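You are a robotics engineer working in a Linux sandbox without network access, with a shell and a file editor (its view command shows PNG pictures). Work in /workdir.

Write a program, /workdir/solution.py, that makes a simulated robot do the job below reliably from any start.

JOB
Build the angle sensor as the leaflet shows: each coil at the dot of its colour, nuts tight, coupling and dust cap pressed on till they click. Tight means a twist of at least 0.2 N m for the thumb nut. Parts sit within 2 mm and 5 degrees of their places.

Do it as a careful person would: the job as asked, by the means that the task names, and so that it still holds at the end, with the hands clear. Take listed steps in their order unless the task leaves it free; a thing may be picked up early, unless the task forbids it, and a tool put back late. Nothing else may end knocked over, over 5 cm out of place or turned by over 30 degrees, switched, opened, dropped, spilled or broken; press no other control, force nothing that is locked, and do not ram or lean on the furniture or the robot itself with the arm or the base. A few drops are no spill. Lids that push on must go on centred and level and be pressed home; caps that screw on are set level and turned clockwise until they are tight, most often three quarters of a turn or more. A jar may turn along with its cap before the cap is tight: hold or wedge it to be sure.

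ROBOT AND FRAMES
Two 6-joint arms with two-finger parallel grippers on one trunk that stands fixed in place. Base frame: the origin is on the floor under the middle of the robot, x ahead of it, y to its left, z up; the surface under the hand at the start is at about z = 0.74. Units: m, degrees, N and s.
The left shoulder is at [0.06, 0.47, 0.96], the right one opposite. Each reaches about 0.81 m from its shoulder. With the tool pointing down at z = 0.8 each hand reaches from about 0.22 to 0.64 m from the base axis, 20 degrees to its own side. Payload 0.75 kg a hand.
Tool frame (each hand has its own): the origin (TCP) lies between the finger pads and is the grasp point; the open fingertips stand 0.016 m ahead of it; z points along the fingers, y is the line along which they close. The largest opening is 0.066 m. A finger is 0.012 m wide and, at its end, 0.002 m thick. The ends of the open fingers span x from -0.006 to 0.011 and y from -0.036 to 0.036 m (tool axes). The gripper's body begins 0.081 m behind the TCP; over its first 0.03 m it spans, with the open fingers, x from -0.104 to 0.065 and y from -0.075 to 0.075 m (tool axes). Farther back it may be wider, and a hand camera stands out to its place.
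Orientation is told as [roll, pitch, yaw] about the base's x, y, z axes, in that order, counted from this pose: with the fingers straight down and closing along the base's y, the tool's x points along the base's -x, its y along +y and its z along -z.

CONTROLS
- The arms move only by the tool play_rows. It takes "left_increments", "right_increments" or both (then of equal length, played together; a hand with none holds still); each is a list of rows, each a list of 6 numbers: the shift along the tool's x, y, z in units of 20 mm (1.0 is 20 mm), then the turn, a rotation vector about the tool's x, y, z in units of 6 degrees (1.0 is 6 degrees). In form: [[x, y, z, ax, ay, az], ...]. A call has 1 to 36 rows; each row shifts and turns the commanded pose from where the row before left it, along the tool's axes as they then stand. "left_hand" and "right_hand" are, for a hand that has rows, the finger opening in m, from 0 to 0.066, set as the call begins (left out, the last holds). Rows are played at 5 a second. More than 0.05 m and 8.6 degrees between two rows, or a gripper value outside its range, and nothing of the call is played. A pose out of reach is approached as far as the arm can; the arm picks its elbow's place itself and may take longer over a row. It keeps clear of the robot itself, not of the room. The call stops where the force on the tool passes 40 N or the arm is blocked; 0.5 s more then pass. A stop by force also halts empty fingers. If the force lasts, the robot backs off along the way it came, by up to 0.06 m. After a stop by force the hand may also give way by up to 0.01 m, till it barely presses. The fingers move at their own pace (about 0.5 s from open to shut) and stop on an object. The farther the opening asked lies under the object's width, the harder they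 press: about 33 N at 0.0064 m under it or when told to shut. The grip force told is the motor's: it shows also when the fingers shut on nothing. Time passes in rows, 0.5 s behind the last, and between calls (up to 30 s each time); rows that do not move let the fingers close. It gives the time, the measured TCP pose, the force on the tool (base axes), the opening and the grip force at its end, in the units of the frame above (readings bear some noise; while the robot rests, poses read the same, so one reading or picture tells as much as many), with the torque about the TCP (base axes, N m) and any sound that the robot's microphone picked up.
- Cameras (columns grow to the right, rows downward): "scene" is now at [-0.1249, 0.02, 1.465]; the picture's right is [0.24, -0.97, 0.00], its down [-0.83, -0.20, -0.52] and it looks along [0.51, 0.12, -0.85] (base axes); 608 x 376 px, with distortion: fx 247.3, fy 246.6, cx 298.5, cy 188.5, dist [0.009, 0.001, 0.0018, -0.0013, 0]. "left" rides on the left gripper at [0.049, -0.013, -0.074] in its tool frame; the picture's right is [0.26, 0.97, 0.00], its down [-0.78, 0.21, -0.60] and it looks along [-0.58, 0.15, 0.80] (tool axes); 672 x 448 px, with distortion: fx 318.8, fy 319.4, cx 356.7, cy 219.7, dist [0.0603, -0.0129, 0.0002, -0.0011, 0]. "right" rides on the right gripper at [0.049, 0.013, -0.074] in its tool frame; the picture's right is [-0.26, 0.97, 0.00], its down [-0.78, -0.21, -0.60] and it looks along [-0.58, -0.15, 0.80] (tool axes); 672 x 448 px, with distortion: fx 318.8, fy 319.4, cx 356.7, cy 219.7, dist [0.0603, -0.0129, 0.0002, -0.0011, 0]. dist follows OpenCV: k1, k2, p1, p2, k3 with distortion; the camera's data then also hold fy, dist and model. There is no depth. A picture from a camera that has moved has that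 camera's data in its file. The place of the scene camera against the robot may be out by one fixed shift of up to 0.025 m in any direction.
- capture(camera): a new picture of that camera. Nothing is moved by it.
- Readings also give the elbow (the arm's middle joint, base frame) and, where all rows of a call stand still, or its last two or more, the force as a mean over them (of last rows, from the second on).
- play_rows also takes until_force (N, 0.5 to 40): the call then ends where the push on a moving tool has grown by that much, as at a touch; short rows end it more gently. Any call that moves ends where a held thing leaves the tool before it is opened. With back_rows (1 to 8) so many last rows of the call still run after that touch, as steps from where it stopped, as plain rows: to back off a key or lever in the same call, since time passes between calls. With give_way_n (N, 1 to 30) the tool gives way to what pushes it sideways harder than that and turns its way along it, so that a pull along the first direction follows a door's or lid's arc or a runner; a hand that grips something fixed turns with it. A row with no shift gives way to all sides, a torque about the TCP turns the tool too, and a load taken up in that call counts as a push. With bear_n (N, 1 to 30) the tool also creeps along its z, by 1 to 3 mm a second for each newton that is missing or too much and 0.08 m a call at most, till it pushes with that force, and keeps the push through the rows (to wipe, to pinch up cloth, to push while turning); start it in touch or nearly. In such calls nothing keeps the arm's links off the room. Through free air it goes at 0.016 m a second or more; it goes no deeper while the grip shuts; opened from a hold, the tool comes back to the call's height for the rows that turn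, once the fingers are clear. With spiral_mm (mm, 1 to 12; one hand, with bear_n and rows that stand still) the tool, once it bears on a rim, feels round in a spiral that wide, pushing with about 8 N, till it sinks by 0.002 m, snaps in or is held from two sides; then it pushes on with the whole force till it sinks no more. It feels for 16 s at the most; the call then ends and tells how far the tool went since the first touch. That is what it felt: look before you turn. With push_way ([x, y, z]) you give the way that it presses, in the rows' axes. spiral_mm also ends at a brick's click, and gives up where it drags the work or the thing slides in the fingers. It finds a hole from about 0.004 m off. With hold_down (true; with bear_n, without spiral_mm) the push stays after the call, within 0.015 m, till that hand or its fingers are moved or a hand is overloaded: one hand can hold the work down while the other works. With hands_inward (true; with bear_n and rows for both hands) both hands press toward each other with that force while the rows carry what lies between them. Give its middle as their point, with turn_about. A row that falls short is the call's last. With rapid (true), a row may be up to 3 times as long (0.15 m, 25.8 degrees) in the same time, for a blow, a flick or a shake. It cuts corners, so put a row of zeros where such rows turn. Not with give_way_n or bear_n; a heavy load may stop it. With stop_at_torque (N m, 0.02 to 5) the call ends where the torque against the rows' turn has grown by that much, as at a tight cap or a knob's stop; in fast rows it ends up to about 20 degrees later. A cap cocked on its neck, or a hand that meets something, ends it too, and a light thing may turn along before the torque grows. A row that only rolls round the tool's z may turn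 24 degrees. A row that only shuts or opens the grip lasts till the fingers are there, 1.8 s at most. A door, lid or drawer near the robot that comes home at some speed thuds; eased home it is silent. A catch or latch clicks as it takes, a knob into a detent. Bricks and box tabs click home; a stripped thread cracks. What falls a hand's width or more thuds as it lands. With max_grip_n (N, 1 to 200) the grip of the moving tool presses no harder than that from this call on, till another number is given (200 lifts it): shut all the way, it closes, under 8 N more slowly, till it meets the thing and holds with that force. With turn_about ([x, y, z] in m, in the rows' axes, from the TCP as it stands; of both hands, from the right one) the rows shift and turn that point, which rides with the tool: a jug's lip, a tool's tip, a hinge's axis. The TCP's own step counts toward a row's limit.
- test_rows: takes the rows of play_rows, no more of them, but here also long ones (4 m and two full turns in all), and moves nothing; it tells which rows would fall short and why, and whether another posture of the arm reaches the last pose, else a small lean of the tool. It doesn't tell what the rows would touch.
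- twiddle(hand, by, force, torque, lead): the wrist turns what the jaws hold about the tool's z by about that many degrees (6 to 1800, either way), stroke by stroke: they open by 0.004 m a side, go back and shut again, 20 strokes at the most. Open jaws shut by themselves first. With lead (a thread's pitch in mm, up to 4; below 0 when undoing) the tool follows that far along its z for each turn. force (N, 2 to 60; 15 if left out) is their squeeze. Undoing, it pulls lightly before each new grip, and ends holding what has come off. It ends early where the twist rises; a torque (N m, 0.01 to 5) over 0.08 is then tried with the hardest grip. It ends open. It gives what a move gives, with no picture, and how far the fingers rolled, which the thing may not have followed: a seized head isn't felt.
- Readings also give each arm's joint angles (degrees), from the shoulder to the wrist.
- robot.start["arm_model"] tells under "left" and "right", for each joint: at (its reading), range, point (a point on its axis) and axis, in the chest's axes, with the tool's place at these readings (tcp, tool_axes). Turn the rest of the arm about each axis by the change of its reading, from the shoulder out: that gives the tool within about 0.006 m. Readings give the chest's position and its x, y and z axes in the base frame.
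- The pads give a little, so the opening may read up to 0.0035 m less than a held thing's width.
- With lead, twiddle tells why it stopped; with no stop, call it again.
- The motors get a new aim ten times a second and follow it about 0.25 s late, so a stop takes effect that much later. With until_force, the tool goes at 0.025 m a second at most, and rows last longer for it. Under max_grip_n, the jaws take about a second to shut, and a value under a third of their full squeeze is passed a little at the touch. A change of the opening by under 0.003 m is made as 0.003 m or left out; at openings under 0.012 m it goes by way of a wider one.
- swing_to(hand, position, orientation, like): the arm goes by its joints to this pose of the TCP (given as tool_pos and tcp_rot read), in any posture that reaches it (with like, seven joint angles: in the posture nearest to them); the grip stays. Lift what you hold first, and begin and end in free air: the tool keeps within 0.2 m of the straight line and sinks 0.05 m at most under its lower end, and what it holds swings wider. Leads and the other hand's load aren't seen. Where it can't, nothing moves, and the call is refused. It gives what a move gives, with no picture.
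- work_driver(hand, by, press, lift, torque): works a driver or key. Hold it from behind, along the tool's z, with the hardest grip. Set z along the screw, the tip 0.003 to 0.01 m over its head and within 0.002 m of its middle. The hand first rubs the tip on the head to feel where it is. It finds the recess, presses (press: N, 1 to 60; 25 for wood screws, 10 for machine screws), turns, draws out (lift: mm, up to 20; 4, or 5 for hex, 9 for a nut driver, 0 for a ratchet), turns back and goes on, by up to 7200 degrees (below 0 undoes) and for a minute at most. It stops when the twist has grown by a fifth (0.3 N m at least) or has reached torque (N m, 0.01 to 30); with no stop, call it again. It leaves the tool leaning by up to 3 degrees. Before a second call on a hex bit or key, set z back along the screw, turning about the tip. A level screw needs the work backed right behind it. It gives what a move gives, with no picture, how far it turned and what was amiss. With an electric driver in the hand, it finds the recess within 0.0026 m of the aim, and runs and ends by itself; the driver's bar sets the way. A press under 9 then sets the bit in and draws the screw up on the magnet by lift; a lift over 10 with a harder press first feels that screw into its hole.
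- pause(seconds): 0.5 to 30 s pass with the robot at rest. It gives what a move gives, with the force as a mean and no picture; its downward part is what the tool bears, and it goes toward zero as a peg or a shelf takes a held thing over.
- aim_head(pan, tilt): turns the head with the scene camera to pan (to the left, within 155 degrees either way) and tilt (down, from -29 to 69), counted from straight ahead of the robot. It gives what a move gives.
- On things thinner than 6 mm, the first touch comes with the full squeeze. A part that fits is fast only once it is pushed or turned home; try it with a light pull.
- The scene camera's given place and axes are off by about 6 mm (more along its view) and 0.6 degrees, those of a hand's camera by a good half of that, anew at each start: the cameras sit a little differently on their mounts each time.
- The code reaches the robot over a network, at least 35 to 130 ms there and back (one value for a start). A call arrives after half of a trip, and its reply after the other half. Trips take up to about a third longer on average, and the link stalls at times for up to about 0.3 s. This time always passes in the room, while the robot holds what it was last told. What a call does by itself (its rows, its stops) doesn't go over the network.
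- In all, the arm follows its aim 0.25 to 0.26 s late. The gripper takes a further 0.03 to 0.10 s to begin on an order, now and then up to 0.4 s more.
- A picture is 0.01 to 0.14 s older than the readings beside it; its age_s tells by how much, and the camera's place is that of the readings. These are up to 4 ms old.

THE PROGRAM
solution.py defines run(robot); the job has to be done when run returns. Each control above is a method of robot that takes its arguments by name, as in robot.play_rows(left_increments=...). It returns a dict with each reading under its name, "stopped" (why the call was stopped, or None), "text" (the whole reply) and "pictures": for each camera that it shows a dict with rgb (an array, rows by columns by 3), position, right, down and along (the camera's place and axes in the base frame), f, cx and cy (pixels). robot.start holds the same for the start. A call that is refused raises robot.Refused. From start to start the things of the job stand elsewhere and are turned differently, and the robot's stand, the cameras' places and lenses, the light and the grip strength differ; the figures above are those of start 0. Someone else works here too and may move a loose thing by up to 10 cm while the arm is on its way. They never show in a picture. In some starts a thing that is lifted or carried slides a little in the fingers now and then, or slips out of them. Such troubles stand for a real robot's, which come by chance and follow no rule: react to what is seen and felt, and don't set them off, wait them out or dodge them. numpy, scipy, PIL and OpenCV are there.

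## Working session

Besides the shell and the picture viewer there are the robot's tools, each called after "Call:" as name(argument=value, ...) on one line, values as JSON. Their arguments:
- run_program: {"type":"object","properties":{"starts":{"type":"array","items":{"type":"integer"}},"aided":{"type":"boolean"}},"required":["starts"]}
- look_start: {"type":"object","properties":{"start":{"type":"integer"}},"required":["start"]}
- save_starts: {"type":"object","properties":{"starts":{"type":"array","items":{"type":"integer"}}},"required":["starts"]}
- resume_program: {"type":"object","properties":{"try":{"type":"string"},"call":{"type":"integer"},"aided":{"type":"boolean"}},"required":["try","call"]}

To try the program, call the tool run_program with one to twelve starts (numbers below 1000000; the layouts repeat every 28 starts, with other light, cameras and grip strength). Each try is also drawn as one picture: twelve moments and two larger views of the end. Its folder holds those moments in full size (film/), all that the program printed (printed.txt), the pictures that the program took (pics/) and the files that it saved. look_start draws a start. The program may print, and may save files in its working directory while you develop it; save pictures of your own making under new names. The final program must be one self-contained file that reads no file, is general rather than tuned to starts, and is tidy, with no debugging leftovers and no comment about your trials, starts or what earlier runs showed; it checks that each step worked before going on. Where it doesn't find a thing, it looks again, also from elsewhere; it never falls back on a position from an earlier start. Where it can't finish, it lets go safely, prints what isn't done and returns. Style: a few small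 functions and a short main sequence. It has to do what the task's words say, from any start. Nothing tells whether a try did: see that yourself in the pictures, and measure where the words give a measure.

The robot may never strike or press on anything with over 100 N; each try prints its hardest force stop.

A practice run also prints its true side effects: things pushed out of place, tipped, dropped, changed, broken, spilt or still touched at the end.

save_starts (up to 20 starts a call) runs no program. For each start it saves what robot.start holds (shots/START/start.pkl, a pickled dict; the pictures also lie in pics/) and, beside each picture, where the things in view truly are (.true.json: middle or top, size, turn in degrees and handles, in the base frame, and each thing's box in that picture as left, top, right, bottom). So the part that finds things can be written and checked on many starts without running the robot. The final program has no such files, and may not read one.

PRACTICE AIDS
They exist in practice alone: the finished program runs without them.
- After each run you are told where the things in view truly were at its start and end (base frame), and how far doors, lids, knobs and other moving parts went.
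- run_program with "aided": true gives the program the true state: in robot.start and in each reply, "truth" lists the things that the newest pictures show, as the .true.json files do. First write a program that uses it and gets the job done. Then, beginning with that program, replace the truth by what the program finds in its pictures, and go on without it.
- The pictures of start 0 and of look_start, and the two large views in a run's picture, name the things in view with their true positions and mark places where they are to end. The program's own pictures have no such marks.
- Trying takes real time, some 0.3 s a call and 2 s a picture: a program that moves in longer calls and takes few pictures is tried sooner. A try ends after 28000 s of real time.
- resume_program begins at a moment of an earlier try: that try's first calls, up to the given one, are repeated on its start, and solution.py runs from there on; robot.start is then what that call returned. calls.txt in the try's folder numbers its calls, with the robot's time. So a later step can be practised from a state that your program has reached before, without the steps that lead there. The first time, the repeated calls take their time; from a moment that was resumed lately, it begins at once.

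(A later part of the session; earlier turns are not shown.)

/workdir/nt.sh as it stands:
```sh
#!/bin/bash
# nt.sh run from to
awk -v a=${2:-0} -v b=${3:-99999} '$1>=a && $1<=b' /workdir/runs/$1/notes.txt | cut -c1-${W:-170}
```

```bash
cd /workdir && cat src/e_bench.py && cat src/d_models.py
```

```text
# ---------------------------------------------------------------- the bench: where things are and what is in the way

class Chart:
    """A grid over the table, rows along x and columns along y."""

    def __init__(self, pitch, x=(0.0, 0.96), y=(-0.72, 0.72)):
        self.pitch, self.corner = pitch, np.array([x[0], y[0]])
        self.xy = np.stack(np.meshgrid(np.arange(*x, pitch), np.arange(*y, pitch), indexing="ij"), -1)

    def points(self, z):
        return np.dstack([self.xy, np.full(self.xy.shape[:2], z)])

    def cells(self, points):
        index = np.clip(np.rint((points[..., :2] - self.corner) / self.pitch), 0, np.array(self.xy.shape[:2]) - 1).astype(int)
        return index[..., 0], index[..., 1]


CHART = Chart(3 * MM)
PLATFORM_EDGE, PLATFORM_TOP = 0.185, 0.836
COLUMN_RADIUS, COLUMN_TOP = 0.092, 0.92


def disc(diameter):
    """A round kernel for masks on the chart."""
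    size = int(diameter / CHART.pitch / 2) * 2 + 1
    return cv2.getStructuringElement(cv2.MORPH_ELLIPSE, (size, size))


def opened(mask, diameter):
    return cv2.morphologyEx(mask.astype(np.uint8), cv2.MORPH_OPEN, disc(diameter)) > 0


def grown(mask, by):
    return cv2.dilate(mask.astype(np.uint8), disc(2 * by)) > 0


def on_fixture(bench, points, margin=0.0):
    return (abs(carry(inv(bench.base), points)[..., :2]) < np.array(FIXTURE) * MM + margin).all(-1)


def footprint(part, margin):
    """The cells of the chart that a part covers."""
    near = np.linalg.norm(CHART.xy - part.middle[:2], axis=-1) < part.shape.size + margin
    if part.kind.long:
        near[near] = part.shape.gap(carry(inv(part.pose), CHART.points(part.middle[2])[near])) < margin
        near |= np.linalg.norm(CHART.xy - carry(part.pose, part.kind.paint[0][0].mean(0))[:2], axis=-1) < part.kind.patch + margin
    return near


def body_gap(points):
    """How far points keep from the robot's platform and from the columns on which its arms stand."""
    x, y, z = points.T
    platform = np.hypot(np.maximum(x - PLATFORM_EDGE, 0), np.maximum(z - PLATFORM_TOP, 0)) - 4 * MM
    column = np.linalg.norm([x - shoulder(-1)[0], abs(y) - shoulder(-1)[1], np.maximum(z - COLUMN_TOP, 0)], axis=0)
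    return np.minimum(platform, column - COLUMN_RADIUS)


def skyline(bench, covered, least_size):
    """Heights to keep above where something large covers the mat behind the work, as the leaning leaflet does."""
    solid = opened(covered & (CHART.xy[..., 0] > bench.base[0, 3]) & ~on_fixture(bench, CHART.points(TABLE), 0.015), 0.03)
    _, labels = cv2.connectedComponents(solid.astype(np.uint8))
    tall = grown(np.isin(labels, labels[opened(solid, least_size)]), 0.012)
    return TABLE + tall * np.minimum(0.05 + 1.6 * np.cumsum(tall, 0) * CHART.pitch, 0.28)


class Bench:
    def __init__(self, robot):
        self.robot = robot
        self.arms = [Arm(robot, name) for name in SIDES]
        self.base, self.sensor, self.sightings, self.dots = None, BASE, [], np.zeros((len(DOTS), BLUE + 1))
        self.parts, self.fitted, self.doubted, self.grip, self.shaft = [], [], [], None, None
        self.relief = np.full(CHART.xy.shape[:2], PLATFORM_TOP)
        self.top = self.bare = self.mat = self.dark = None
        self.chance = np.random.default_rng(0)

    def things(self, but=()):
        """Shapes and poses of the sensor as far as it is built, of its shaft while that leans, and of the loose parts."""
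        return [(self.sensor, self.base)] + [(p.shape, p.pose) for p in [self.shaft] + self.parts if p and p not in but]

    def hold(self, grip):
        self.grip, self.parts = grip, [part for part in self.parts if part is not grip.part]

    def headroom(self, place):
        """How far to lift a part from this pose before it can be carried off."""
        top = BASE_TOP + (0.08 if SHAFT in self.fitted else 0.058)
        return top + 0.012 - place[2, 3] if on_fixture(self, place[:3, 3]) else 0.05

    def gap(self, points, but=(), within=0.05):
        """How far sets of points (last but one axis) keep from everything on the bench, up to within."""
        flat = points.reshape(-1, 3)
        gaps = np.minimum(np.minimum(flat[:, 2] - self.relief[CHART.cells(flat)], body_gap(flat)), within)
        low = np.flatnonzero(flat[:, 2] < BASE_TOP + 0.09 + within)
        some = flat[low]
        least, most = some.min(0, initial=9) - within, some.max(0, initial=-9) + within
        for shape, place in self.things(but):
            middle = carry(place, shape.middle)
            if ((middle + shape.size > least) & (middle - shape.size < most)).all():
                near = low[np.einsum("ij,ij->i", some - middle, some - middle) < (shape.size + within) ** 2]
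                gaps[near] = np.minimum(gaps[near], shape.gap(carry(inv(place), flat[near])))
        return gaps.reshape(points.shape[:-1]).min(-1)

    def pin_gap(self, tools, opening):
        """How far the fingers and the palm keep from the rods and the shaft's tip, which are too thin to be met by a cloud of points."""
        pins = [rod + (z,) for rod in RODS for z in range(55, 0, -5)] + [(0, 0, 77)] * (SHAFT in self.fitted)
        x, y, z = np.moveaxis((carry(self.base, np.array(pins) * MM) - tools[:, None, :3, 3]) @ tools[:, :3, :3], -1, 0)
        x0, x1, y0, y1 = (np.interp(-z, -FINGER[:, 0], column) for column in FINGER.T[1:])
        fingers = box_gap((x, abs(y) - opening / 2, z), ((x0, x1), (y0, y1), FINGER[[-1, 0], 0]))
        palm = np.interp(box_gap((x, y, z), PALM * MM), [-0.02, 2 * MM, 0.012, 1], [-0.02, -MM, 5 * MM, 1])
        return np.minimum(fingers - MM, palm).min(1)

    def clearance(self, tools, cloud, but=(), within=0.05):
        """For each of a stack of tool poses, the gap of a cloud of points that rides with the tool and begins at a fingertip."""
        tools = np.asarray(tools)
        points = cloud @ np.swapaxes(tools[:, :3, :3], 1, 2) + tools[:, None, :3, 3]
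        gaps = np.concatenate([self.gap(points[k:k + 12], but, within) for k in range(0, len(points), 12)])
        return np.minimum(gaps, self.pin_gap(tools, 2 * cloud[0, 1]))

    def way_out(self, arm, tool, cloud):
        """Poses straight above the tool, from itself up to where it has plenty of room."""
        tools = np.array([shifted(tool, height * UP) for height in np.arange(0, 0.07, 0.012)])
        roomy = (self.clearance(tools, cloud, within=0.02) > 0.01) | (np.roll(arm.room(tools), -1) < -DEG)
        return list(tools[:np.argmax(np.r_[roomy[:-1], True]) + 1])

    def travel(self, arm, tool, **options):
        """Takes the tool to a pose in free air, arching over what lies between."""
        cloud = gripper_points(arm.side, options.get("opening", arm.width))[::2]
        if self.grip and self.grip.arm is arm:
            cloud = np.vstack([cloud, self.grip.on_tool(self.grip.part.shape.points[::3])])
        up, down = (self.way_out(arm, end, cloud) for end in (tool_pose(arm.side, arm.goal), tool))
        start, end, best = joints_for(arm.side, up[-1]), joints_for(arm.side, down[-1]), None
        for arch in np.array([0, 4, 8, 14, 22, 32]) * DEG:
            def at(t):
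                return tool_pose(arm.side, start + t * (end - start) - [0, arch * np.sin(np.pi * t), 0, 0, 0, 0])
            probes = [at(t) for t in np.linspace(0, 1, 25)]
            gaps = self.clearance(probes, cloud)
            merit = min((gaps - min(gaps[0], gaps[-1], 0.03)).min(), -0.003) - 0.001 * arch
            if best is None or merit > best[0]:
                steps = abs(np.array([step_between(a, b) for a, b in zip(probes, probes[1:])]))
                count = max(np.linalg.norm(steps[:, :3], axis=1).sum() / 0.032, np.linalg.norm(steps[:, 3:], axis=1).sum() / (6 * DEG))
                t = np.linspace(0, 1, int(count) + 2)[1:]
                best = merit, [at(k) for k in t - 0.04 * np.sin(2 * np.pi * t)]
            if merit > -0.004:
                break
        note("travel", len(up), len(down), best[0] / MM)
        arm.glide(up[1:] + best[1], **options)
        if down[1:]:
            arm.glide(down[::-1])

    def park(self, arm):
        if np.linalg.norm(arm.tool[:3, 3] - parked(arm)[:3, 3]) > 0.03:
            self.travel(arm, parked(arm))

    def make_way(self, arm):
        for other in self.arms:
            if other is not arm:
                self.park(other)


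def parked(arm):
    return pose([0.28, -0.46 * arm.side, 1.02], DOWN)


def tool_axes(heading, tilt, roll=0.0):
    """Tool axes with the fingers leaning from straight down toward a heading."""
    angles = np.stack(np.broadcast_arrays(heading, -np.asarray(tilt), roll), -1)
    return Rotation.from_euler("ZYZ", angles.reshape(-1, 3)).as_matrix() @ DOWN


def stack(places, axes):
    out = np.tile(np.eye(4), (len(axes), 1, 1))
    out[:, :3, :3], out[:, :3, 3] = axes, places
    return out


def heading_to(arm, point):
    way = np.asarray(point)[..., :2] - shoulder(arm.side)[:2]
    return np.arctan2(way[..., 1], way[..., 0])


def viewpoints(bench, arm, target, distances, rolls=(0,), margin=0.03):
    """Safe tool poses from which the hand camera has the target in the clear part of its picture."""
    grid = np.meshgrid(np.arange(-75, 76, 25) * DEG, np.arange(-20, 51, 10) * DEG, np.array(rolls) * DEG, distances)
    swerve, tilt, roll, distance = (g.ravel() for g in grid)
    axes = tool_axes(heading_to(arm, target) + swerve, tilt, roll)
    ahead = carry(arm.mount, np.outer(distance, unit(np.array([0, -0.29, 1]))))
    tools = stack(target - (axes @ ahead[..., None])[..., 0], axes)
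    tools = tools[arm.room(tools) > 2 * DEG]
    return tools[bench.clearance(tools, gripper_points(arm.side, OPEN)[::3]) > margin] if len(tools) else tools


# ---------------------------------------------------------------- finding the base and calibrating the arms

def find_fixture(view):
    """A rough pose of the base, from the blue plate that shows round it, and how well that fits."""
    pixels = view.pixels(CHART.points(BASE_TOP - 5 * MM))
    red, green, blue = np.moveaxis(view.sample(view.rgb, pixels) + 12.0, -1, 0)
    blueness = np.clip(np.log(blue / np.maximum(red, green)) / 0.1 - 1, -1, 1)
    blueness *= view.shows(pixels)
    offsets = np.stack(np.mgrid[-50:51, -50:51], -1) * CHART.pitch / MM
    best = (-np.inf,)
    for yaw in np.arange(-90, 90, 4) * DEG:
        beyond = (abs(offsets @ rot_z(yaw)[:2, :2]) - FIXTURE).max(-1)
        blue_part = (beyond < 0) & (np.linalg.norm(offsets, axis=-1) > 70)
        rest = (beyond < 18) & ~blue_part
        match = cv2.filter2D(blueness.astype(np.float32), -1, (blue_part / blue_part.sum() - rest / rest.sum()) / 2)
        cell = np.unravel_index(match.argmax(), match.shape)
        best = max(best, (match[cell], yaw, cell))
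    return pose(np.r_[CHART.xy[best[2]], BASE_TOP], rot_z(best[1])), best[0]


def sight_base(bench, arm):
    """Looks at the base with a camera whose pose is still uncertain and notes what it sees."""
    view = arm.look()
    rough, _ = find_fixture(view)
    guesses = [rough @ pose(axes=rot_z(a * DEG)) for a in (0, -4, 4, 180, 176, 184)]
    if any(s[0] is arm for s in bench.sightings):
        guesses = [bench.base] + guesses
    best = None
    for guess in guesses:
        fit = search_shape(view, BASE, guess, spread_of(12, 4, lever=guess[:3, 3] - view.camera[:3, 3]), reach=22, count=2,
                           reaches=(8, 6, 4, 3, 3, 2, 2, 1.5))
        if best is None or fit.score > best.score:
            best = fit
        if best.score > 0.55 and bench.sightings:
            break
    log("base", view, arm, fit=best)
    if best.score > 0.36 and best.count > 250:
        noise = np.linalg.inv(best.information) + spread_of(0.2, 0.05)
        bench.sightings.append((arm, view.read_joints, inv(view.camera) @ best.pose, np.linalg.cholesky(np.linalg.inv(noise)).T))
        if len(bench.sightings) == 1:
            bench.base = best.pose
        colours = view.colours(carry(best.pose, np.c_[DOTS, np.zeros(len(DOTS))] * MM))
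        bench.dots += colours[:, None] == np.arange(BLUE + 1)
        calibrate(bench)


def calibrate(bench):
    """Finds the base's pose, the joints' offsets and the cameras' mounts that explain all sightings."""
    sigma = np.tile(np.r_[np.array([1, 1, 1, 2.5, 2.5, 3]) * DEG, [2.2 * MM] * 3, [0.35 * DEG] * 3], 2)
    first = pose(np.r_[bench.base[:2, 3], BASE_TOP], rot_z(yaw_of(bench.base)))

    def adopt(x):
        bench.base = nudged(first, np.array([x[0], x[1], 0, 0, 0, x[2]]) * 0.01)
        for arm, values in zip(bench.arms, (x[3:] * sigma).reshape(2, 12)):
            arm.goal = arm.goal + values[:6] - arm.offsets
            arm.offsets, arm.mount = values[:6], nudged(arm.nominal_mount, values[6:])

    def misfit(x):
        adopt(x)
        return np.concatenate([x[3:]] + [
            weight @ step_between(bench.base, tool_pose(arm.side, joints + arm.offsets) @ arm.mount @ seen)
            for arm, joints, seen, weight in bench.sightings])

    now = np.concatenate([np.r_[arm.offsets, step_between(arm.nominal_mount, arm.mount)] for arm in bench.arms])
    adopt(least_squares(misfit, np.r_[0, 0, 0, now / sigma], loss="soft_l1", f_scale=2, max_nfev=25).x)


def overview(bench):
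    """Finds the base roughly with the head camera, and what stands tall behind it."""
    found = []
    for pan, tilt in ((0, 50), (0, 40), (25, 50), (-25, 50)):
        bench.robot.aim_head(pan=pan, tilt=tilt)
        picture = bench.robot.capture(camera="scene")["pictures"]["scene"]
        view = View(picture, camera_pose(picture))
        found.append(find_fixture(view) + (view,))
        log("scene", view, None, found=found[-1][:2])
        if found[-1][1] > 0.45:
            break
    bench.base, _, view = max(found, key=lambda f: f[1])
    bench.relief = np.maximum(PLATFORM_TOP, skyline(bench, view.colours(CHART.points(TABLE)) != MAT, 0.17))
    return view


def calibrate_arm(bench, arm):
    """Sights the base from postures that differ as much as they can."""
    tools = viewpoints(bench, arm, bench.base[:3, 3], (0.22, 0.27, 0.33, 0.39), (-140, -90, -45, 0, 45, 90, 140), 0.045)
    eyes = (tools @ arm.mount)[:, :3, 3] - bench.base[:3, 3]
    quality = unit(eyes)[:, 2] / np.linalg.norm(eyes, axis=1)
    joints = joints_for(arm.side, tools) * [3, 2, 2, 1.5, 1.5, 0.7]
    chosen = [np.argmax(quality * (1 - 0.3 * abs(joints[:, 5])))]
    while len(chosen) < 9:
        apart = np.linalg.norm(joints[:, None] - joints[chosen], axis=-1).min(1)
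        chosen.append(np.argmax(apart * quality ** 2))
    for index in chosen[:1] + sorted(chosen[1:], key=lambda k: joints[k, 5]):
        bench.travel(arm, tools[index])
        sight_base(bench, arm)
    bench.park(arm)


def find_base(bench):
    """Finds the base and calibrates both arms on it; returns the head camera's view, set right by the base."""
    for arm in bench.arms:
        arm.swing(parked(arm))
    view = overview(bench)
    rough = bench.base
    for arm in sorted(bench.arms, key=lambda a: np.linalg.norm(shoulder(a.side) - rough[:3, 3])):
        calibrate_arm(bench, arm)
    view.camera = shifted(view.camera, bench.base[:3, 3] - rough[:3, 3])
    bench.relief = np.maximum(PLATFORM_TOP, skyline(bench, view.colours(CHART.points(TABLE)) != MAT, 0.17))
    return view


# ---------------------------------------------------------------- the sensor and its parts (mm)

TABLE, BASE_TOP = 0.74, 0.76
CORES = [polar(40, 30 + 60 * k) for k in range(6)]
DOTS = [polar(60, 30 + 60 * k) for k in range(6)]
RODS = [polar(60, 120 * k) for k in range(3)]
ROD_HOLES = np.array([rod + (0,) for rod in RODS]) * MM
FIXTURE = (81.4, 104.6)
CORNERS = [(1, 1), (-1, 1), (-1, -1), (1, -1)]

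BASE = Shape(
    [tube(69.3, -8.5, 0, edges="t"), tube(20.9, 0, 5.8, bore=16.5, edges="ti")]
    + [tube(4.75, 0, 22.5, at, edges="bs") for at in CORES] + [tube(3.53, 22.5, 24.85, at, edges="t") for at in CORES]
    + [tube(2.77, 0, 47, at, edges="s") for at in RODS] + [tube(3, 47, 57.4, at, edges="ts") for at in RODS]
    + [tube(4.32, -8.5, -5.74, (69.94 * a, 93.03 * b), edges="t") for a, b in CORNERS],
    [ring(3.26, 0.1, at) for at in DOTS],
    polygon([(FIXTURE[0] * a, FIXTURE[1] * b) for a, b in CORNERS], -8.5)
    + polygon([(-60.9 + 4.6 * a, 13.14 * b) for a, b in CORNERS], 0.1))

CONNECTOR = (-45, 0)


def dabs(radius, z, colours, at=(0, 0)):
    """Points on a circle (mm) and the colour classes in which they should show."""
    return np.array([np.add(polar(radius, a), at).tolist() + [z] for a in range(0, 360, 30)]) * MM, colours


class Kind:
    """A sort of part, in mm. The fingertips take it at grip, where it is that wide. Its first dabs mark a patch
    of that radius by which it is spotted. lying is the height of its axis when it lies on its side, and clarity
    how well its edges show at best."""

    def __init__(self, name, count, shape, grip, width, paint, patch, lying=None, keyed=False, flips=False, clarity=1.0):
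        self.name, self.count, self.shape, self.paint, self.keyed, self.flips = name, count, shape, paint, keyed, flips
        self.grip, self.width, self.patch, self.lying = np.array(grip) * MM, width * MM, patch * MM, lying and lying * MM
        self.height, self.clarity = float(shape.tubes[:, 3].max()), clarity
        self.long = not keyed and self.height > 2 * self.lying


COIL = Shape([tube(12, 0.1, 1.5, bore=5.3, edges="bj"), tube(11, 1.5, 24.5, bore=5.3, edges=""), tube(11.5, 7.1, 19),
              tube(12, 24.5, 25.9, bore=5.3, edges="ti")])
COILS = {colour: Kind(name + " coil", 2, COIL, (0, 0, 18), 24, [dabs(9, 13, [colour])], 12, lying=12, flips=True)
         for name, colour in (("red", RED), ("yellow", YELLOW), ("blue", BLUE))}
BEARING = Kind("bearing", 2, Shape([tube(15.85, 0, 10, bore=6, edges="tbsi")], [ring(13.35, 10), ring(8.4, 10)]),
               (0, 0, 7), 32, [dabs(10.9, 10, [DARK, PALE])], 16, lying=16, flips=True)
SHAFT = Kind("magnet shaft", 1, Shape([tube(5.75, 0, 12, edges="bs"), tube(18.9, 12, 32), tube(5.8, 32, 68),
                                       tube(3.9, 68, 77.5, edges="s"), tube(3.1, 77.5, 79, edges="t")]),
             (0, 0, 52), 11.6, [dabs(14, 22, [DARK])], 17, lying=19, clarity=0.8)
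SPACER = Kind("spacer", 3, Shape([tube(7.1, 0, 37.9, bore=3.15, edges="tbsij")]), (0, 0, 27), 14,
              [dabs(4, 19, [PALE]), dabs(4.5, 4, [PALE]), dabs(4.5, 34, [PALE])], 7, lying=7, flips=True)
BOARD = Kind("circuit board", 1, Shape([tube(68, 0, 1.9, bore=9.8, edges="ti"), tube(9, 1.9, 15, CONNECTOR), tube(6.8, 15, 26, CONNECTOR)],
                                       [ring(radius, 1.9, at) for at in RODS for radius in (3.25, 6.1)]),
             CONNECTOR + (9,), 18, [dabs(25, 2, [GREEN]), dabs(4, 22, [DARK], CONNECTOR)], 68, keyed=True, clarity=0.9)
PLATE = Kind("end plate", 1, Shape([tube(70, 8, 12, bore=10, edges="tb"), tube(21, 12, 22, bore=17.1, edges="tbsi"),
                                    tube(21, 12, 15, bore=10.1, edges="i")] + [tube(6.5, 0, 8, at, edges="bs") for at in RODS],
                                   [ring(3.25, 12, at) for at in RODS] + [ring(10.15, 12, CONNECTOR)]),
             (0, 0, 17.5), 42, [dabs(29, 12, [PALE]), dabs(5, 10, [MAT, GREEN, DARK], CONNECTOR)], 70, keyed=True)
NUT = Kind("thumb nut", 3, Shape([tube(7, 0, 5, bore=3.45, edges="bj"), tube(12.9, 5, 13.4, bore=3.45, edges="bs"),
                                  tube(12.7, 13.4, 14, bore=3.45, edges="ti")]),
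           (0, 0, 9.5), 26, [dabs(8, 10, [YELLOW]), dabs(8, 10, [YELLOW, ORANGE, GREEN])], 13, lying=13)
CAP = Kind("dust cap", 1, Shape([tube(10.4, 0, 13.7)], [ring(7, 0)]), (0, 0, 8), 21, [dabs(6, 7, [DARK])], 10, lying=10.4)
COUPLING = Kind("coupling", 1, Shape([tube(12.05, 0, 15.5)], [ring(4, 0)]), (0, 0, 9), 24, [dabs(7, 8, [ORANGE])], 12, lying=12)
KINDS = [BOARD, PLATE, SHAFT, *COILS.values(), BEARING, SPACER, NUT, COUPLING, CAP]


class Part:
    def __init__(self, kind, place):
        self.kind, self.shape, self.pose = kind, kind.shape, place

    @property
    def middle(self):
        return carry(self.pose, self.shape.middle)
```

```bash
cd /workdir && cat src/c_arm.py && cat exp/lib.py && cat final.py
```

```text
# ---------------------------------------------------------------- the arms

SIDES = {"left": -1, "right": 1}
DOWN = np.diag([-1.0, 1.0, -1.0])
UPPER_ARM, UPPER_ARM_BEND, FOREARM, HAND = np.hypot(0.0595, 0.3), np.arctan2(0.0595, 0.3), 0.3, 0.1997
JOINT_LOW = np.array([-75, -98, 28, -169, 10, -169]) * DEG
JOINT_HIGH = np.array([125, 68, 170, 169, 121, 169]) * DEG
FRICTION, FRICTION_PER_SAG = np.array([0.2, 0.1, 0.04, 0.04, 0.06, 0.15]) * DEG, 0.55
STIFFNESS = np.array([3, 4.7, 4, 1, 2.4, 0.2]) / DEG
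SCATTER, DRIFT, LOST = (0.6 * MM) ** 2, (0.35 * MM) ** 2, (15 * MM) ** 2  # variances: of a move, per move, after a stop
ROW_UNITS = np.array([20 * MM] * 3 + [6 * DEG] * 3)
OPEN, GENTLE, FIRM = 0.066, 10, 60
FINGER = np.array([(14.6, -1.4, 9.2, 0.2, 2.3), (-42, -26, 24.3, 5, 27), (-47, -28, 28, 5.4, 29), (-54, -29, 29.8, 6, 30),
                   (-61, -29, 26, 6, 30), (-81, -24, 22, 4, 30)]) * MM  # sections: z, span in x, span in y
PALM = np.array([(-30, 30), (-75, 75), (-106, -81)])


def box_points(x, y, z, pitch):
    """Points on the faces of a box whose spans are given in mm."""
    lines = [np.linspace(low, high, int((high - low) / pitch) + 2) for low, high in (x, y, z)]
    grid = np.stack(np.meshgrid(*lines), -1).reshape(-1, 3)
    return grid[((grid == grid.min(0)) | (grid == grid.max(0))).any(1)] * MM


def box_gap(coordinates, spans):
    """How far points, given as their x, y and z, lie outside a box with these spans."""
    beyond = np.array([np.maximum(low - c, c - high) for c, (low, high) in zip(coordinates, spans)])
    return np.linalg.norm(np.maximum(beyond, 0), axis=0) + np.minimum(beyond.max(0), 0)


def finger_points(opening, heights, across):
    """Points round one finger's sections at these heights along the tool."""
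    x0, x1, y0, y1 = (np.interp(-heights, -FINGER[:, 0], column)[:, None] for column in FINGER.T[1:])
    a, b = (g.ravel() for g in np.meshgrid(np.linspace(0, 1, across), [0, 0.5, 1]))
    points = np.broadcast_arrays(x0 + a * (x1 - x0), opening / 2 + y0 + b * (y1 - y0), heights[:, None])
    return np.stack(points, -1).reshape(-1, 3)


@functools.lru_cache(64)
def gripper_points(side, opening):
    finger = finger_points(opening, np.r_[14.6:-20:-3.5, -20:-82:-6] * MM, 6)
    camera = box_points((-7.5, 7.5), (-7.5, 7.5), (-15, 0), 5) @ turn(np.array([-0.15 * side, -0.62, 0])).T
    return np.vstack([finger, finger * [1, -1, 1], camera + np.array([49, 13 * side, -74]) * MM,
                      box_points(*PALM, 12), box_points((30, 60), (-20, 20), (-104, -90), 10),
                      box_points((-104, -66), (-48, 48), (-145, -105), 19), box_points((-36, 36), (-36, 36), (-230, -106), 30)])


def shoulder(side):
    return np.array([0.06, -0.47 * side, 0.96])


def tool_pose(side, q):
    heading = rot_z(side * q[0])
    reach = UPPER_ARM * rot_y(q[1] + UPPER_ARM_BEND)[:, 2] + FOREARM * rot_y(q[1] + q[2])[:, 2]
    axes = heading @ rot_y(q[1] + q[2]) @ rot_z(side * q[3]) @ rot_y(q[4]) @ rot_z(side * q[5])
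    return pose(shoulder(side) + heading @ reach + HAND * axes[:, 2], axes)


def joints_for(side, tool):
    """Joint angles for a tool pose or a stack of them; a pose out of reach gives a straight elbow."""
    wrist = tool[..., :3, 3] - HAND * tool[..., :3, 2] - shoulder(side)
    heading = np.arctan2(wrist[..., 1], wrist[..., 0])
    out, up = np.hypot(wrist[..., 0], wrist[..., 1]), wrist[..., 2]
    bend = np.arccos(np.clip((out ** 2 + up ** 2 - UPPER_ARM ** 2 - FOREARM ** 2) / (2 * UPPER_ARM * FOREARM), -1, 1))
    lean = np.arctan2(out, up) - np.arctan2(FOREARM * np.sin(bend), UPPER_ARM + FOREARM * np.cos(bend))
    ch, sh, cp, sp = np.cos(heading), np.sin(heading), np.cos(lean + bend), np.sin(lean + bend)
    forearm = np.stack([ch * cp, sh * cp, -sp, -sh, ch, 0 * ch, ch * sp, sh * sp, cp], -1).reshape(heading.shape + (3, 3))
    m = forearm @ tool[..., :3, :3]
    return np.stack([side * heading, lean - UPPER_ARM_BEND, bend + UPPER_ARM_BEND,
                     side * np.arctan2(m[..., 1, 2], m[..., 0, 2]), np.arccos(np.clip(m[..., 2, 2], -1, 1)),
                     side * np.arctan2(m[..., 2, 1], -m[..., 2, 0])], -1)


def jacobian(side, q):
    tool = tool_pose(side, q)
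    return np.array([step_between(tool, tool_pose(side, q + step)) for step in 1e-5 * np.eye(6)]).T / 1e-5


def sag(side, q):
    """How far the joints give under the weight of the arm."""
    lever = -jacobian(side, q)[2]
    upper, fore = lever[1] - lever[2], FOREARM * np.sin(q[1] + q[2])
    hand = lever[2] - fore
    return np.array([0, 3 * upper + 2.1 * fore + 0.5 * hand, 1.9 * fore + hand, 3.3 * lever[3], 1.6 * lever[4], 0]) * DEG


def line_between(a, b, stride, swing=7 * DEG):
    """Poses along the straight way from a to b, b included."""
    step = step_between(a, b)
    count = max(1, int(np.ceil(max(np.linalg.norm(step[:3]) / stride, np.linalg.norm(step[3:]) / swing) - 0.05)))
    return [nudged(a, step * (k + 1) / count) for k in range(count)]


class Arm:
    """One arm. Poses are true ones: the joints' offsets, sag and friction are allowed for here."""

    def __init__(self, robot, name):
        self.robot, self.name, self.side = robot, name, SIDES[name]
        self.offsets, self.way, self.doubt = np.zeros(6), np.zeros(6), np.full(6, LOST)
        self.heard, self.snags = "", []
        self.take(robot.start)
        self.goal, self.command = self.joints, self.reading
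        self.nominal_mount = self.mount = inv(self.reading) @ camera_pose(robot.start["pictures"][name])
        self.lens = View(robot.start["pictures"][name], self.mount)
        self.mask_fingers(self.lens)

    def take(self, reply):
        axes = Rotation.from_euler("xyz", reply[self.name + "_tcp_rot"], degrees=True).as_matrix() @ DOWN
        self.reading = pose(reply[self.name + "_tool_pos"], axes)
        self.width, self.twist = reply[self.name + "_width"], -axes[:, 2] @ reply[self.name + "_wrist_torque"]
        self.load = reply[self.name + "_ft_force"][2]
        self.heard += reply.get("heard") or ""

    @property
    def joints(self):
        return joints_for(self.side, self.reading) + self.offsets

    @property
    def tool(self):
        return tool_pose(self.side, self.joints)

    def room(self, tools):
        """The least room that any joint has left in these poses; a stretched arm is unsteady and needs more."""
        q = joints_for(self.side, tools) - self.offsets
        return np.minimum((q - JOINT_LOW) * [1, 1, 0.3, 1, 1, 1], JOINT_HIGH - q).min(-1)

    def aim(self, tool):
        """The pose to command next so that the tool comes to this one."""
        q = joints_for(self.side, tool)
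        self.way = np.clip(self.way + (q - self.goal) / (0.04 * DEG), -1, 1)
        self.goal = q
        give = sag(self.side, q)
        q = q - self.offsets - give + (FRICTION + FRICTION_PER_SAG * abs(give)) * self.way
        return tool_pose(self.side, np.clip(q, JOINT_LOW - 4 * DEG, JOINT_HIGH + 4 * DEG))

    def rows_to(self, command, rapid):
        rows = []
        for stop in line_between(self.command, command, 45 * MM, (24 if rapid else 8) * DEG):
            step = inv(self.command) @ stop
            row = np.round(np.r_[step[:3, 3], turn_of(step[:3, :3])] / ROW_UNITS, 2)
            self.command = self.command @ pose((row * ROW_UNITS)[:3], turn((row * ROW_UNITS)[3:]))
            rows.append(row.tolist())
        return rows

    def play(self, rows, opening=None, **options):
        """Plays the rows and returns why they stopped short, if they did; losing a part is a mishap."""
        if opening is not None:
            options[self.name + "_hand"] = float(np.clip(opening, 0, OPEN))
        for first in range(0, len(rows), 36):
            reply = self.robot.play_rows(**{self.name + "_increments": rows[first:first + 36]}, **options)
            self.take(reply)
            stopped = reply["stopped"] or next((key for key in reply if "out of reach" in key), None)
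            if stopped:
                note("STOP", stopped[:110])
                self.goal, self.command, self.doubt = self.joints, self.reading, np.full(6, LOST)
                if "left the tool" in stopped:
                    raise Slip("the part slipped out of the fingers")
                return stopped
        return None

    def follow(self, tools, **options):
        return self.play([row for tool in tools for row in self.rows_to(self.aim(tool), "rapid" in options)], **options)

    def learn(self, rows=1):
        """After a move through free air, puts a fair share of the error down to the commanded pose."""
        error = step_between(tool_pose(self.side, self.goal - self.offsets), self.reading)
        stretch = 0.85 / np.tan(np.clip(self.goal[2] - UPPER_ARM_BEND, 0.3, 1.4) / 2)
        doubt = self.doubt + DRIFT * rows
        gain = doubt / (doubt + SCATTER * np.array([1, 1, stretch ** 2, 1, 1, 1]))
        self.goal, self.command, self.doubt = self.joints, nudged(self.command, gain * error), (1 - gain) * doubt

    def move(self, tool, stride=20 * MM, **options):
        return self.follow(line_between(tool_pose(self.side, self.goal), tool, stride), **options)

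    def glide(self, tools, **options):
        """Follows poses that lie in free air, and remembers a posture in which that fails."""
        if self.follow(tools, **options):
            self.snags.append(self.joints)
            raise Mishap("the arm met something on its way")
        self.learn(len(tools))

    def go(self, tool, stride=10 * MM, **options):
        self.glide(line_between(tool_pose(self.side, self.goal), tool, stride), **options)

    def settle(self, tool, points, sideways, height, tries=5):
        """Corrects the tool's pose till points that ride with it are that near their places, or it rests on something."""
        for _ in range(tries):
            miss = carry(self.tool, points) - carry(tool, points)
            if np.linalg.norm(miss[:, :2], axis=1).max() < sideways and abs(miss[:, 2].mean()) < height or self.load > 15:
                break
            self.go(tool)

    def relax(self):
        """Stops pressing on whatever the tool touches."""
        here = self.tool
        self.goal, self.way = self.joints, np.zeros(6)
        self.follow([here] * 2)

    def comes_free(self):
        """Pulls lightly and tells whether what the fingers hold comes along, and does so with little force."""
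        here, self.goal = self.tool, self.joints
        for heights in ((2, 4, 6), (6.5, 7)):
            self.follow([shifted(here, z * MM * UP) for z in heights])
            if self.tool[2, 3] - here[2, 3] > max(2.5, 1.2 - 0.4 * self.load) * MM:
                return True
        self.relax()
        return False

    def leaning(self, tool, depth):
        """The pose to aim at so that the shoulder alone presses down by this much."""
        q = joints_for(self.side, tool)
        return tool_pose(self.side, q + np.eye(6)[1] * depth / np.linalg.norm(tool[:2, 3] - shoulder(self.side)[:2]))

    def pressing(self, tool, point, force):
        """The pose to aim at so that a point that rides with the tool presses straight down with this force."""
        q = joints_for(self.side, tool)
        load = np.r_[-force * UP, np.cross(tool[:3, :3] @ point, -force * UP)]
        return tool_pose(self.side, q + jacobian(self.side, q).T @ load / STIFFNESS)

    def swing(self, tool):
        command = self.aim(tool)
        self.take(self.robot.swing_to(
            hand=self.name, position=command[:3, 3].tolist(),
            orientation=Rotation.from_matrix(command[:3, :3] @ DOWN).as_euler("xyz", degrees=True).tolist(),
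            like=np.insert(joints_for(self.side, command) / DEG, 2, 0).tolist()))
        self.command = command

    def grip(self, opening, **options):
        return self.play([[0] * 6], opening, **options)

    def look(self):
        picture = self.robot.capture(camera=self.name)["pictures"][self.name]
        read = joints_for(self.side, camera_pose(picture) @ inv(self.nominal_mount))
        view = View(picture, tool_pose(self.side, read + self.offsets) @ self.mount)
        view.read_joints = read
        self.mask_fingers(view)
        return view

    def mask_fingers(self, view):
        for (top, *_), (bottom, *_) in zip(FINGER, FINGER[1:]):
            for way in (1, -1):
                pixels = view.pixels(finger_points(self.width, np.linspace(top, bottom, 5), 5) * [1, way, 1], self.mount)
                hull = cv2.convexHull(np.rint(pixels[pixels[:, 0] > -999]).astype(np.int32))
                cv2.fillConvexPoly(view.free, hull, 0)
                cv2.polylines(view.free, [hull], True, 0, 7 if top == FINGER[0, 0] else 15)


import pickle, time, sys
DEBUG=[];CALLS=[];LINES=[];STATE=dict(robot=None,t0=time.process_time(),real=time.time());LIMIT=135
class TimeUp(BaseException): pass
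def log(tag,view,arm,**k):
    if not any(d.get('id')==id(view) and d['n']==STATE['robot'].n for d in DEBUG[-3:]):
        k['pic']=dict(rgb=cv2.imencode('.jpg',view.rgb,[cv2.IMWRITE_JPEG_QUALITY,98,cv2.IMWRITE_JPEG_SAMPLING_FACTOR,cv2.IMWRITE_JPEG_SAMPLING_FACTOR_444])[1],f=view.matrix[0,0],fy=view.matrix[1,1],cx=view.matrix[0,2],cy=view.matrix[1,2],dist=view.dist)
        k['free']=cv2.imencode('.png',view.free)[1]
    if k.get('fit') is not None: k['fit']=tuple(k['fit'])
    b=STATE['robot'].bench
    DEBUG.append(dict(k,tag=tag,id=id(view),n=STATE['robot'].n,camera=view.camera,read=getattr(view,'read_joints',None),h=arm and arm.name,w=arm and arm.width,fitted=len(b.fitted)))
def dump(bench,name='log.pkl'):
    pickle.dump(dict(calls=CALLS,log=DEBUG,base=bench.base,arms={a.name:dict(offsets=a.offsets,mount=a.mount,nominal=a.nominal_mount) for a in bench.arms}),open(name,'wb'))
def note(*a):
    r=STATE['robot']
    line=' '.join(str(np.round(x,1).tolist() if isinstance(x,np.ndarray) else round(float(x),2) if isinstance(x,float) else x) for x in a).replace(', ',',')
    open('notes.txt','a').write('%d %s\n'%(r.n if r else 0,line))
UNITS=np.array([MM,MM,MM,DEG,DEG,DEG])
def note_trace():
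    import traceback
    if not isinstance(sys.exc_info()[1],Mishap): note('!! TRACE',traceback.format_exc())
def note_fit(tag,fit,a,b): note(tag,float(fit.score),fit.count,step_between(a,b)/UNITS)
def note_part(part,score): note('found',part.kind.name,float(score),part.middle/MM,int(np.arccos(np.clip(part.pose[2,2],-1,1))/DEG))
def note_peck(f,count,got,gate): note(' peck',count,np.r_[got[:2]@f.sight[:2],got[:2]@np.cross(UP,f.sight)[:2]]/MM,round(got[2]/DEG,1),'dz',round((f.height()-gate)/MM,1))
def last_truth():
    t=[c['reply'].get('truth') for c in CALLS[-2:] if c['reply'].get('truth')]
    return t[-1] if t else []
TNAME={'circuit board':'round circuit board','bearing':'ball bearing','coupling':'shaft coupling'}
def true_of(bench,part,base):
    T=last_truth();h=[t for t in T if 'housing' in t['name']];name='coil' if 'coil' in part.kind.name else TNAME.get(part.kind.name,part.kind.name)
    if h: STATE['housing']=np.array(h[0]['centre'])-[0,0,.025]
    STATE['housing']=np.array([.02+round((bench.base[0,3]-.02)/.05)*.05,round(bench.base[1,3]/.05)*.05,BASE_TOP])
    mine=part.middle-base[:3,3];c=[(np.array(t['centre'])-STATE['housing']-mine,t) for t in T if t['name']==name]
    return min(c,key=lambda c:np.linalg.norm(c[0])) if c else None
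def note_truth(bench,grip,base):
    c=true_of(bench,grip.part,base)
    if c: note('  true-mine',c[0]/MM,'tilt',c[1].get('tilt'),round(float(np.arccos(min(1,abs(grip.part.pose[2,2])))/DEG),1))
def note_seated(bench,part,seated,free,home):
    c=true_of(bench,Part(part.kind,home),bench.base)
    note('SEATED?',float(seated.score),seated.count,step_between(home,seated.pose)/UNITS,'free',float(free.score),free.count,step_between(home,free.pose)/UNITS,'true',c and c[0]/MM,c and c[1].get('tilt'))
def note_stroke(f,done,stopped):
    r=CALLS[-1]['reply'];note(' stroke',round(done/DEG),f.miss()[0]/MM,'tq',round(float(f.arm.twist),2),nut_truth(f))
class Rec:
    def __init__(s,robot,n=0): s.robot,s.start,s.Refused,s.n,s.bench,s.clock=robot,robot.start,robot.Refused,n,None,0;STATE['robot']=s
    def __getattr__(s,name):
        def call(**k):
            if time.time()-STATE['real']>LIMIT*60: raise TimeUp()
            r=getattr(s.robot,name)(**k);s.n+=1;s.clock=r.get('clock') or s.clock
            CALLS.append(dict(n=s.n,name=name,args={a:b for a,b in k.items() if 'increments' not in a},reply={a:b for a,b in r.items() if a not in('pictures','text')},
                arms={a.name:dict(command=a.command,goal=a.goal-a.offsets,way=a.way.copy(),rows=len(k[a.name+'_increments'])) for a in (s.bench.arms if s.bench else []) if a.name+'_increments' in k}))
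            for t in r.get('truth') or []:
                if 'housing' in t['name']: STATE['housing']=np.array(t['centre'])-[0,0,.025]
            return r
        return call
def _flat(o,memo):
    if isinstance(o,Rec): return ('@robot',)
    if isinstance(o,Kind): return ('@kind',o.name)
    if isinstance(o,View): return None
    if isinstance(o,dict): return {k:_flat(v,memo) for k,v in o.items() if k!='pictures'}
    if isinstance(o,tuple) and hasattr(o,'_fields'): return ('@nt',type(o).__name__,[_flat(v,memo) for v in o])
    if isinstance(o,(list,tuple)): return type(o)(_flat(v,memo) for v in o)
    if type(o).__name__ in globals() and type(o) is globals()[type(o).__name__] and hasattr(o,'__dict__') and type(o).__module__==Part.__module__:
        if id(o) in memo: return ('@ref',id(o))
        memo[id(o)]=1;return ('@obj',type(o).__name__,id(o),_flat(o.__dict__,memo))
    return o
def _unflat(o,memo,robot):
    if isinstance(o,tuple) and o and isinstance(o[0],str) and o[0][:1]=='@':
        if o[0]=='@robot': return robot
        if o[0]=='@kind': return {k.name:k for k in KINDS}[o[1]]
        if o[0]=='@nt': return globals()[o[1]](*[_unflat(v,memo,robot) for v in o[2]])
        if o[0]=='@ref': return memo[o[1]]
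        c=globals()[o[1]];x=memo[o[2]]=c.__new__(c);x.__dict__.update(_unflat(o[3],memo,robot));return x
    if isinstance(o,dict): return {k:_unflat(v,memo,robot) for k,v in o.items()}
    if isinstance(o,(list,tuple)): return type(o)(_unflat(v,memo,robot) for v in o)
    return o
import gzip
def checkpoint(bench):
    r=bench.robot;pickle.dump(_flat(bench,{}),gzip.open(f'ck{r.n}.pkl','wb',1))
def restore(robot,run,n):
    r=Rec(robot,n);b=r.bench=_unflat(pickle.load(gzip.open(f'/workdir/runs/{run}/ck{n}.pkl','rb')),{},r)
    for a in b.arms: a.lens=View(pickle.load(open('/workdir/shots/0/start.pkl','rb'))['pictures'][a.name],a.mount);w=a.width;a.width=OPEN;a.mask_fingers(a.lens);a.width=w
    for a in b.arms: a.__dict__.setdefault('snags',[])
    for p in b.parts+[b.shaft]:
        if p: p.shape=p.kind.shape
    return b
def recorded(robot):
    r=Rec(robot);r.bench=Bench(r);return r.bench
_print=print
def print(*a):
    note('!!',*a);STATE['said']=STATE.get('said',0)+1
    if 'was found that' in str(a):
        STATE['lost']=STATE.get('lost',0)+1
        if STATE['lost']>1: raise TimeUp()
    if STATE['said']<1: _print(STATE['robot'].n,len(STATE['robot'].bench.fitted),*a)
def build(bench,upto=99):
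    try:
        for k,seat in enumerate(seats(bench)[:upto]):
            if k<len(bench.fitted): continue
            checkpoint(bench);note('=====',k,seat.kind.name,'t',round(bench.robot.clock),'cpu',round(time.process_time()-STATE['t0']),'rss',rss())
            if not persist(bench,install,seat): _print('FAILED',k,seat.kind.name);break
        checkpoint(bench)
        persist(bench,clear_hands,tries=3)
    except TimeUp: _print('TIME UP')
    finally: dump(bench);_print('fitted',len(bench.fitted),'cpu',round(time.process_time()-STATE['t0']),'rss',rss())
def nut_truth(f):
    c=carry(f.bench.base,f.seat.pose[:3,3]);T=[t for t in last_truth() if 'nut' in t['name'] and np.linalg.norm(np.array(t['centre'])-c)<.025]
    return (T[0]['centre'][2],T[0]['yaw'],T[0]['tilt']) if T else ''
def rss():
import ast,glob,re
s=''.join(open(f).read() for f in sorted(glob.glob('/workdir/src/*.py')))
s=''.join(l for l in s.splitlines(True) if not re.match(r'\s+(log|note|note_\w+)\(',l))
ast.parse(s);open('/workdir/solution.py','w').write(s);print(len(s.splitlines()),'lines; longest',max(map(len,s.splitlines())))
```

```bash
cd /workdir && ls runs | tail -30; for d in runs/074_*; do echo == $d; grep -E "found magnet|haul|!!" $d/notes.txt | cut -c1-150 | head -40; done
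```

```text
068_start130
068_start131
068_start150
068_start16
068_start44
068_start6
068_start74
068_start86
069_start0
069_start123
069_start129
070_start129
071_start127
071_start131
071_start133
071_start134
071_start135
071_start136
071_start137
071_start138
071_start139
071_start140
071_start141
071_start142
072_start140
073_start140
074_start129
074_start133
074_start135
074_start141
== runs/074_start129
87 found magnet shaft 0.95 [472.6,423.7,778.6] 0
87 haul -0.16 left 45 15
93 hauled 22.9
106 haul -0.21 right 50 81
115 haul 0.26 right 30 37
120 hauled 33.4
134 haul 0.25 right 34 51
140 hauled 34.2
153 haul 0.13 right 45 50
159 hauled 34.2
173 haul -0.06 left 50 33
178 hauled 22.9
190 haul 6.1 left 0 68
197 hauled 25.9
210 haul 0.06 right 29 77
216 hauled 25.9
221 !! the arm met something on its way
232 haul 0.21 left 30 74
238 hauled 25.9
251 haul -0.07 left 45 86
259 hauled 26.0
271 haul 0.18 right 30 30
278 hauled 22.8
291 haul -0.22 right 50 87
297 hauled 25.9
298 !! the part slipped out of the fingers
308 haul 1.96 right 4 67
312 hauled 25.9
316 !! the arm met something on its way
325 haul 0.11 right 35 23
333 haul -0.22 right 50 75
338 hauled 25.9
== runs/074_start133
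86 found magnet shaft 0.97 [531.6,486.6,781.8] 0
86 haul 0.14 left 35 28
92 hauled 12.5
105 haul 0.39 right 9 44
111 hauled 12.5
126 haul 10.81 left 0 79
133 hauled 37.9
146 haul 403.42 left 29 72
150 haul 403.43 left 24 79
154 haul 403.15 left 50 66
158 haul 0.2 right 39 19
165 hauled 12.5
183 haul 0.4 right 9 71
189 hauled 39.4
202 haul -0.03 left 39 79
207 hauled 37.7
220 haul 88.12 right 15 67
224 haul 0.42 right 45 55
231 hauled 12.5
244 haul 403.19 left 50 86
== runs/074_start135
84 found magnet shaft 0.82 [458.1,182.3,780.0] 0
84 haul 0.18 left 39 38
90 hauled 31.7
102 haul -0.25 left 50 8
108 hauled 23.4
122 haul -0.26 left 50 11
129 hauled 22.9
142 haul 0.07 left 35 11
147 hauled 12.5
161 haul 0.31 left 15 11
175 haul inf left 50 71
179 haul -0.26 right 50 18
185 hauled 23.2
200 haul inf left 50 54
204 haul 0.13 right 45 42
211 hauled 34.2
226 haul inf left 50 50
230 haul -0.07 left 50 33
235 hauled 30.7
249 haul -0.07 right 50 63
254 hauled 25.9
267 haul inf left 50 81
271 haul inf left 50 86
== runs/074_start141
86 found magnet shaft 0.51 [443.1,307.9,761.4] 89
86 haul 0.03 left 14 24
92 hauled 41.6
107 found magnet shaft 0.49 [292.6,-164.2,757.7] 91
107 haul 1.4 right 4 73
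112 hauled 22.7
128 found magnet shaft 0.64 [179.1,-126.7,758.9] 89
128 haul 403.18 left 50 80
133 found magnet shaft 0.57 [298.0,-157.1,757.9] 89
133 haul 0.01 right 24 8
139 hauled 38.3
152 found magnet shaft 0.79 [396.4,-174.5,758.2] 89
152 haul -0.26 right 50 12
157 hauled 37.0
172 found magnet shaft 0.53 [286.6,-146.3,757.7] 91
172 haul 0.05 right 20 8
180 hauled 38.3
193 found magnet shaft 0.7 [365.8,-176.4,758.9] 90
193 haul 11.03 right 4 77
198 hauled 38.3
213 found magnet shaft 0.72 [179.8,-224.1,759.6] 86
213 haul 403.11 right 50 55
217 found magnet shaft 0.54 [247.4,-164.7,758.7] 88
217 haul -0.05 right 29 42
225 found magnet shaft 0.62 [179.2,-201.4,759.0] 87
230 found magnet shaft 0.45 [180.6,-23.2,759.3] 88
230 haul 403.12 left 50 71
234 found magnet shaft 0.49 [257.5,172.8,756.9] 96
234 haul 0.12 left 4 25
238 hauled 0.0
256 found magnet shaft 0.44 [214.7,-294.8,759.1] 89
256 haul 403.14 right 49 73
260 found magnet shaft 0.7 [217.3,-21.1,758.8] 93
260 haul 403.12 left 50 21
265 found magnet shaft 0.5 [182.5,123.1,759.7] 86
265 haul 403.14 right 50 52
269 found magnet shaft 0.51 [257.7,178.0,756.8] 97
269 haul 54.15 left 35 82
274 found magnet shaft 0.4 [258.1,177.5,758.1] 95
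274 haul 41.69 left 20 50
```

```bash
cd /workdir && cat show.py pm.py t83.py t53.py; ./nt.sh 074_start141 120 135
```

```text
# show.py RUN n[:tag] ... : logged pictures with fitted outlines
from dev import *
import re
exec(open('exp/lib.py').read());print=_print
class R: start=None;Refused=None
K={k.name:k for k in KINDS};ims=[];crop=None;s=2
for a in sys.argv[1:]:
    if a[0]=='c': crop=int(a[1:]);continue
    if a[0]=='s': s=float(a[1:]);continue
    if 'start' in a:
        run=a;L=pickle.load(open(f'runs/{run}/log.pkl','rb'));cks=sorted(int(re.findall(r'ck(\d+)',f)[0]) for f in glob.glob(f'runs/{run}/ck*.pkl'));continue
    n=int(a.rstrip('r'));D=[d for d in L['log'] if d['n']==n];d0=[d for d in D if 'pic' in d][0]
    p=dict(d0['pic']);p['rgb']=cv2.imdecode(p['rgb'],1);v=View(p,d0['camera']);v.free=cv2.imdecode(d0['free'],0)
    b=restore(R,run,max([c for c in cks if c<n] or cks[:1]));items=[]
    for d in D:
        if d.get('fit') is not None: items.append((b.sensor if d['tag'] in('sensor','base') else K[d['kind']].shape,d['fit'][0]))
    im=draw(v,[] if a[-1]=='r' else items,s)
    if crop and items:
        c=v.pixels(carry(items[-1][1],items[-1][0].middle))*s;im=cv2.getRectSubPix(im,(crop,crop),tuple(map(float,np.rint(c))))
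    cv2.putText(im,run[-2:]+':'+a,(5,20),0,.7,(0,0,255),2);ims.append(im)
w=max(1,min(len(ims),1400//ims[0].shape[1]));ims+=[0*ims[0]]*(-len(ims)%w)
cv2.imwrite('v/a.png',np.vstack([np.hstack(ims[k:k+w]) for k in range(0,len(ims),w)]))
# pm.py RUN_startS from to [scale] [out] : montage of the program's pictures
import sys,glob,os,re
from mont import mont
run,lo,hi=sys.argv[1],int(sys.argv[2]),int(sys.argv[3]);s=float(sys.argv[4]) if len(sys.argv)>4 else .66
F=sorted((int(os.path.basename(f).split('_')[0]),f) for f in glob.glob(f'runs/{run}/pics/*.png'))
mont([f for n,f in F if lo<=n<=hi],int(1400/(672*s)),sys.argv[5] if len(sys.argv)>5 else 'v/a.png',scale=s)
from t53 import *
run='071_start140';b=restore(R,run,276);V=views_of(run,292,299)
b.parts=[p for p in b.parts if p.kind is not SHAFT]
for allowed,floor in floors(b)[:1]: find_parts(b,V,allowed,floor)
chart_table(b,V)
p=[p for p in b.parts if p.kind is SHAFT][0];print(p.pose)
ims=[draw(v,[(p.shape,p.pose)],2,500) for v in V[:3]]
rel=cv2.resize(np.clip((b.relief[150:260,185:295]-TABLE)*1500,0,255).astype(np.uint8)[::-1,::-1],(500,500),interpolation=0)
cv2.imwrite('v/a.png',np.hstack(ims[:2]+[np.dstack([rel]*3)]))
st=Station(b,p,p.pose)
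print(st.reach.min((1,2)),st.costs.min((1,2)))
for k in (0,1):
    st.check(b,k);i=np.unravel_index(st.costs[k].argmin(),st.costs[k].shape);print(st.costs[k].min(),TILTS[i[0]]/DEG,HEADINGS[i[1]]/DEG)
print(TILTS[holds(SHAFT)[1]]/DEG)
from dev import *
exec(open('exp/lib.py').read());print=_print
def note(*a): pass
import dev;dev.note=note;dev.note_part=dev.note_fit=dev.log=lambda *a,**k:None
def log(*a,**k): pass
class R: start=None;Refused=None
def views_of(run,lo,hi,tag='survey'):
    L=pickle.load(open(f'runs/{run}/log.pkl','rb'));V=[]
    for d in L['log']:
        if lo<=d['n']<=hi and d['tag']==tag and 'pic' in d:
            p=dict(d['pic']);p['rgb']=cv2.imdecode(p['rgb'],1);v=View(p,d['camera']);v.free=cv2.imdecode(d['free'],0);v.n=d['n'];V.append(v)
    return V
if __name__=='__main__':
    run='050_start15';b=restore(R,run,88);V=views_of(run,0,88)
    sh=colour_shares(V,TABLE+.012)
    print(patches(sh,BOARD,b.top))
    for xy in patches(sh,BOARD,b.top)[:3]: print(recognise(V,BOARD,xy,TABLE,[(b.sensor,b.base)]))
    bv=best_views(V,np.array([.37,-.164,.75]),.072)
    pal=np.array([[128,128,128],[150,255,100],[0,100,0],[0,0,0],[255,255,255],[0,0,255],[0,128,255],[0,255,255],[255,0,0]],np.uint8)
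    cv2.imwrite('v/a.png',cv2.resize(np.vstack([np.hstack([v.rgb[...,::-1] for v in bv]),np.hstack([pal[v.classes] for v in bv])]),None,fx=.66,fy=.66,interpolation=cv2.INTER_AREA))
    for v in bv:
        hsv=cv2.cvtColor(cv2.GaussianBlur(v.rgb.astype(np.float32),(0,0),.7)/255,cv2.COLOR_RGB2HSV)
        for r,z in((25,.752),(50,.752),(100,.74)):
            P=np.array([np.r_[np.add(polar(r*MM,a),(.37,-.164)),z] for a in range(0,360,10)]);print(v.n,r,np.percentile(hsv[v.cells(v.pixels(P))],[20,50,80],axis=0).T.ravel())
122 travel 1 1 -3.0
123 travel 1 1 -3.0
125 travel 1 1 -3.0
126 travel 1 1 -3.0
128 found magnet shaft 0.64 [179.1,-126.7,758.9] 89
128 RESULT magnet shaft [292.6,-164.2,757.7] [294.0,-156.0,759.0] [179.1,-126.7,758.9]
128 haul 403.18 left 50 80
128 travel 1 1 -3.0
129 travel 1 1 -3.0
131 travel 1 1 -3.0
133 found magnet shaft 0.57 [298.0,-157.1,757.9] 89
133 RESULT magnet shaft [179.1,-126.7,758.9] [179.1,-126.7,758.9] [298.0,-157.1,757.9]
133 haul 0.01 right 24 8
133 travel 1 1 -3.0
134 travel 1 1 -3.0
```

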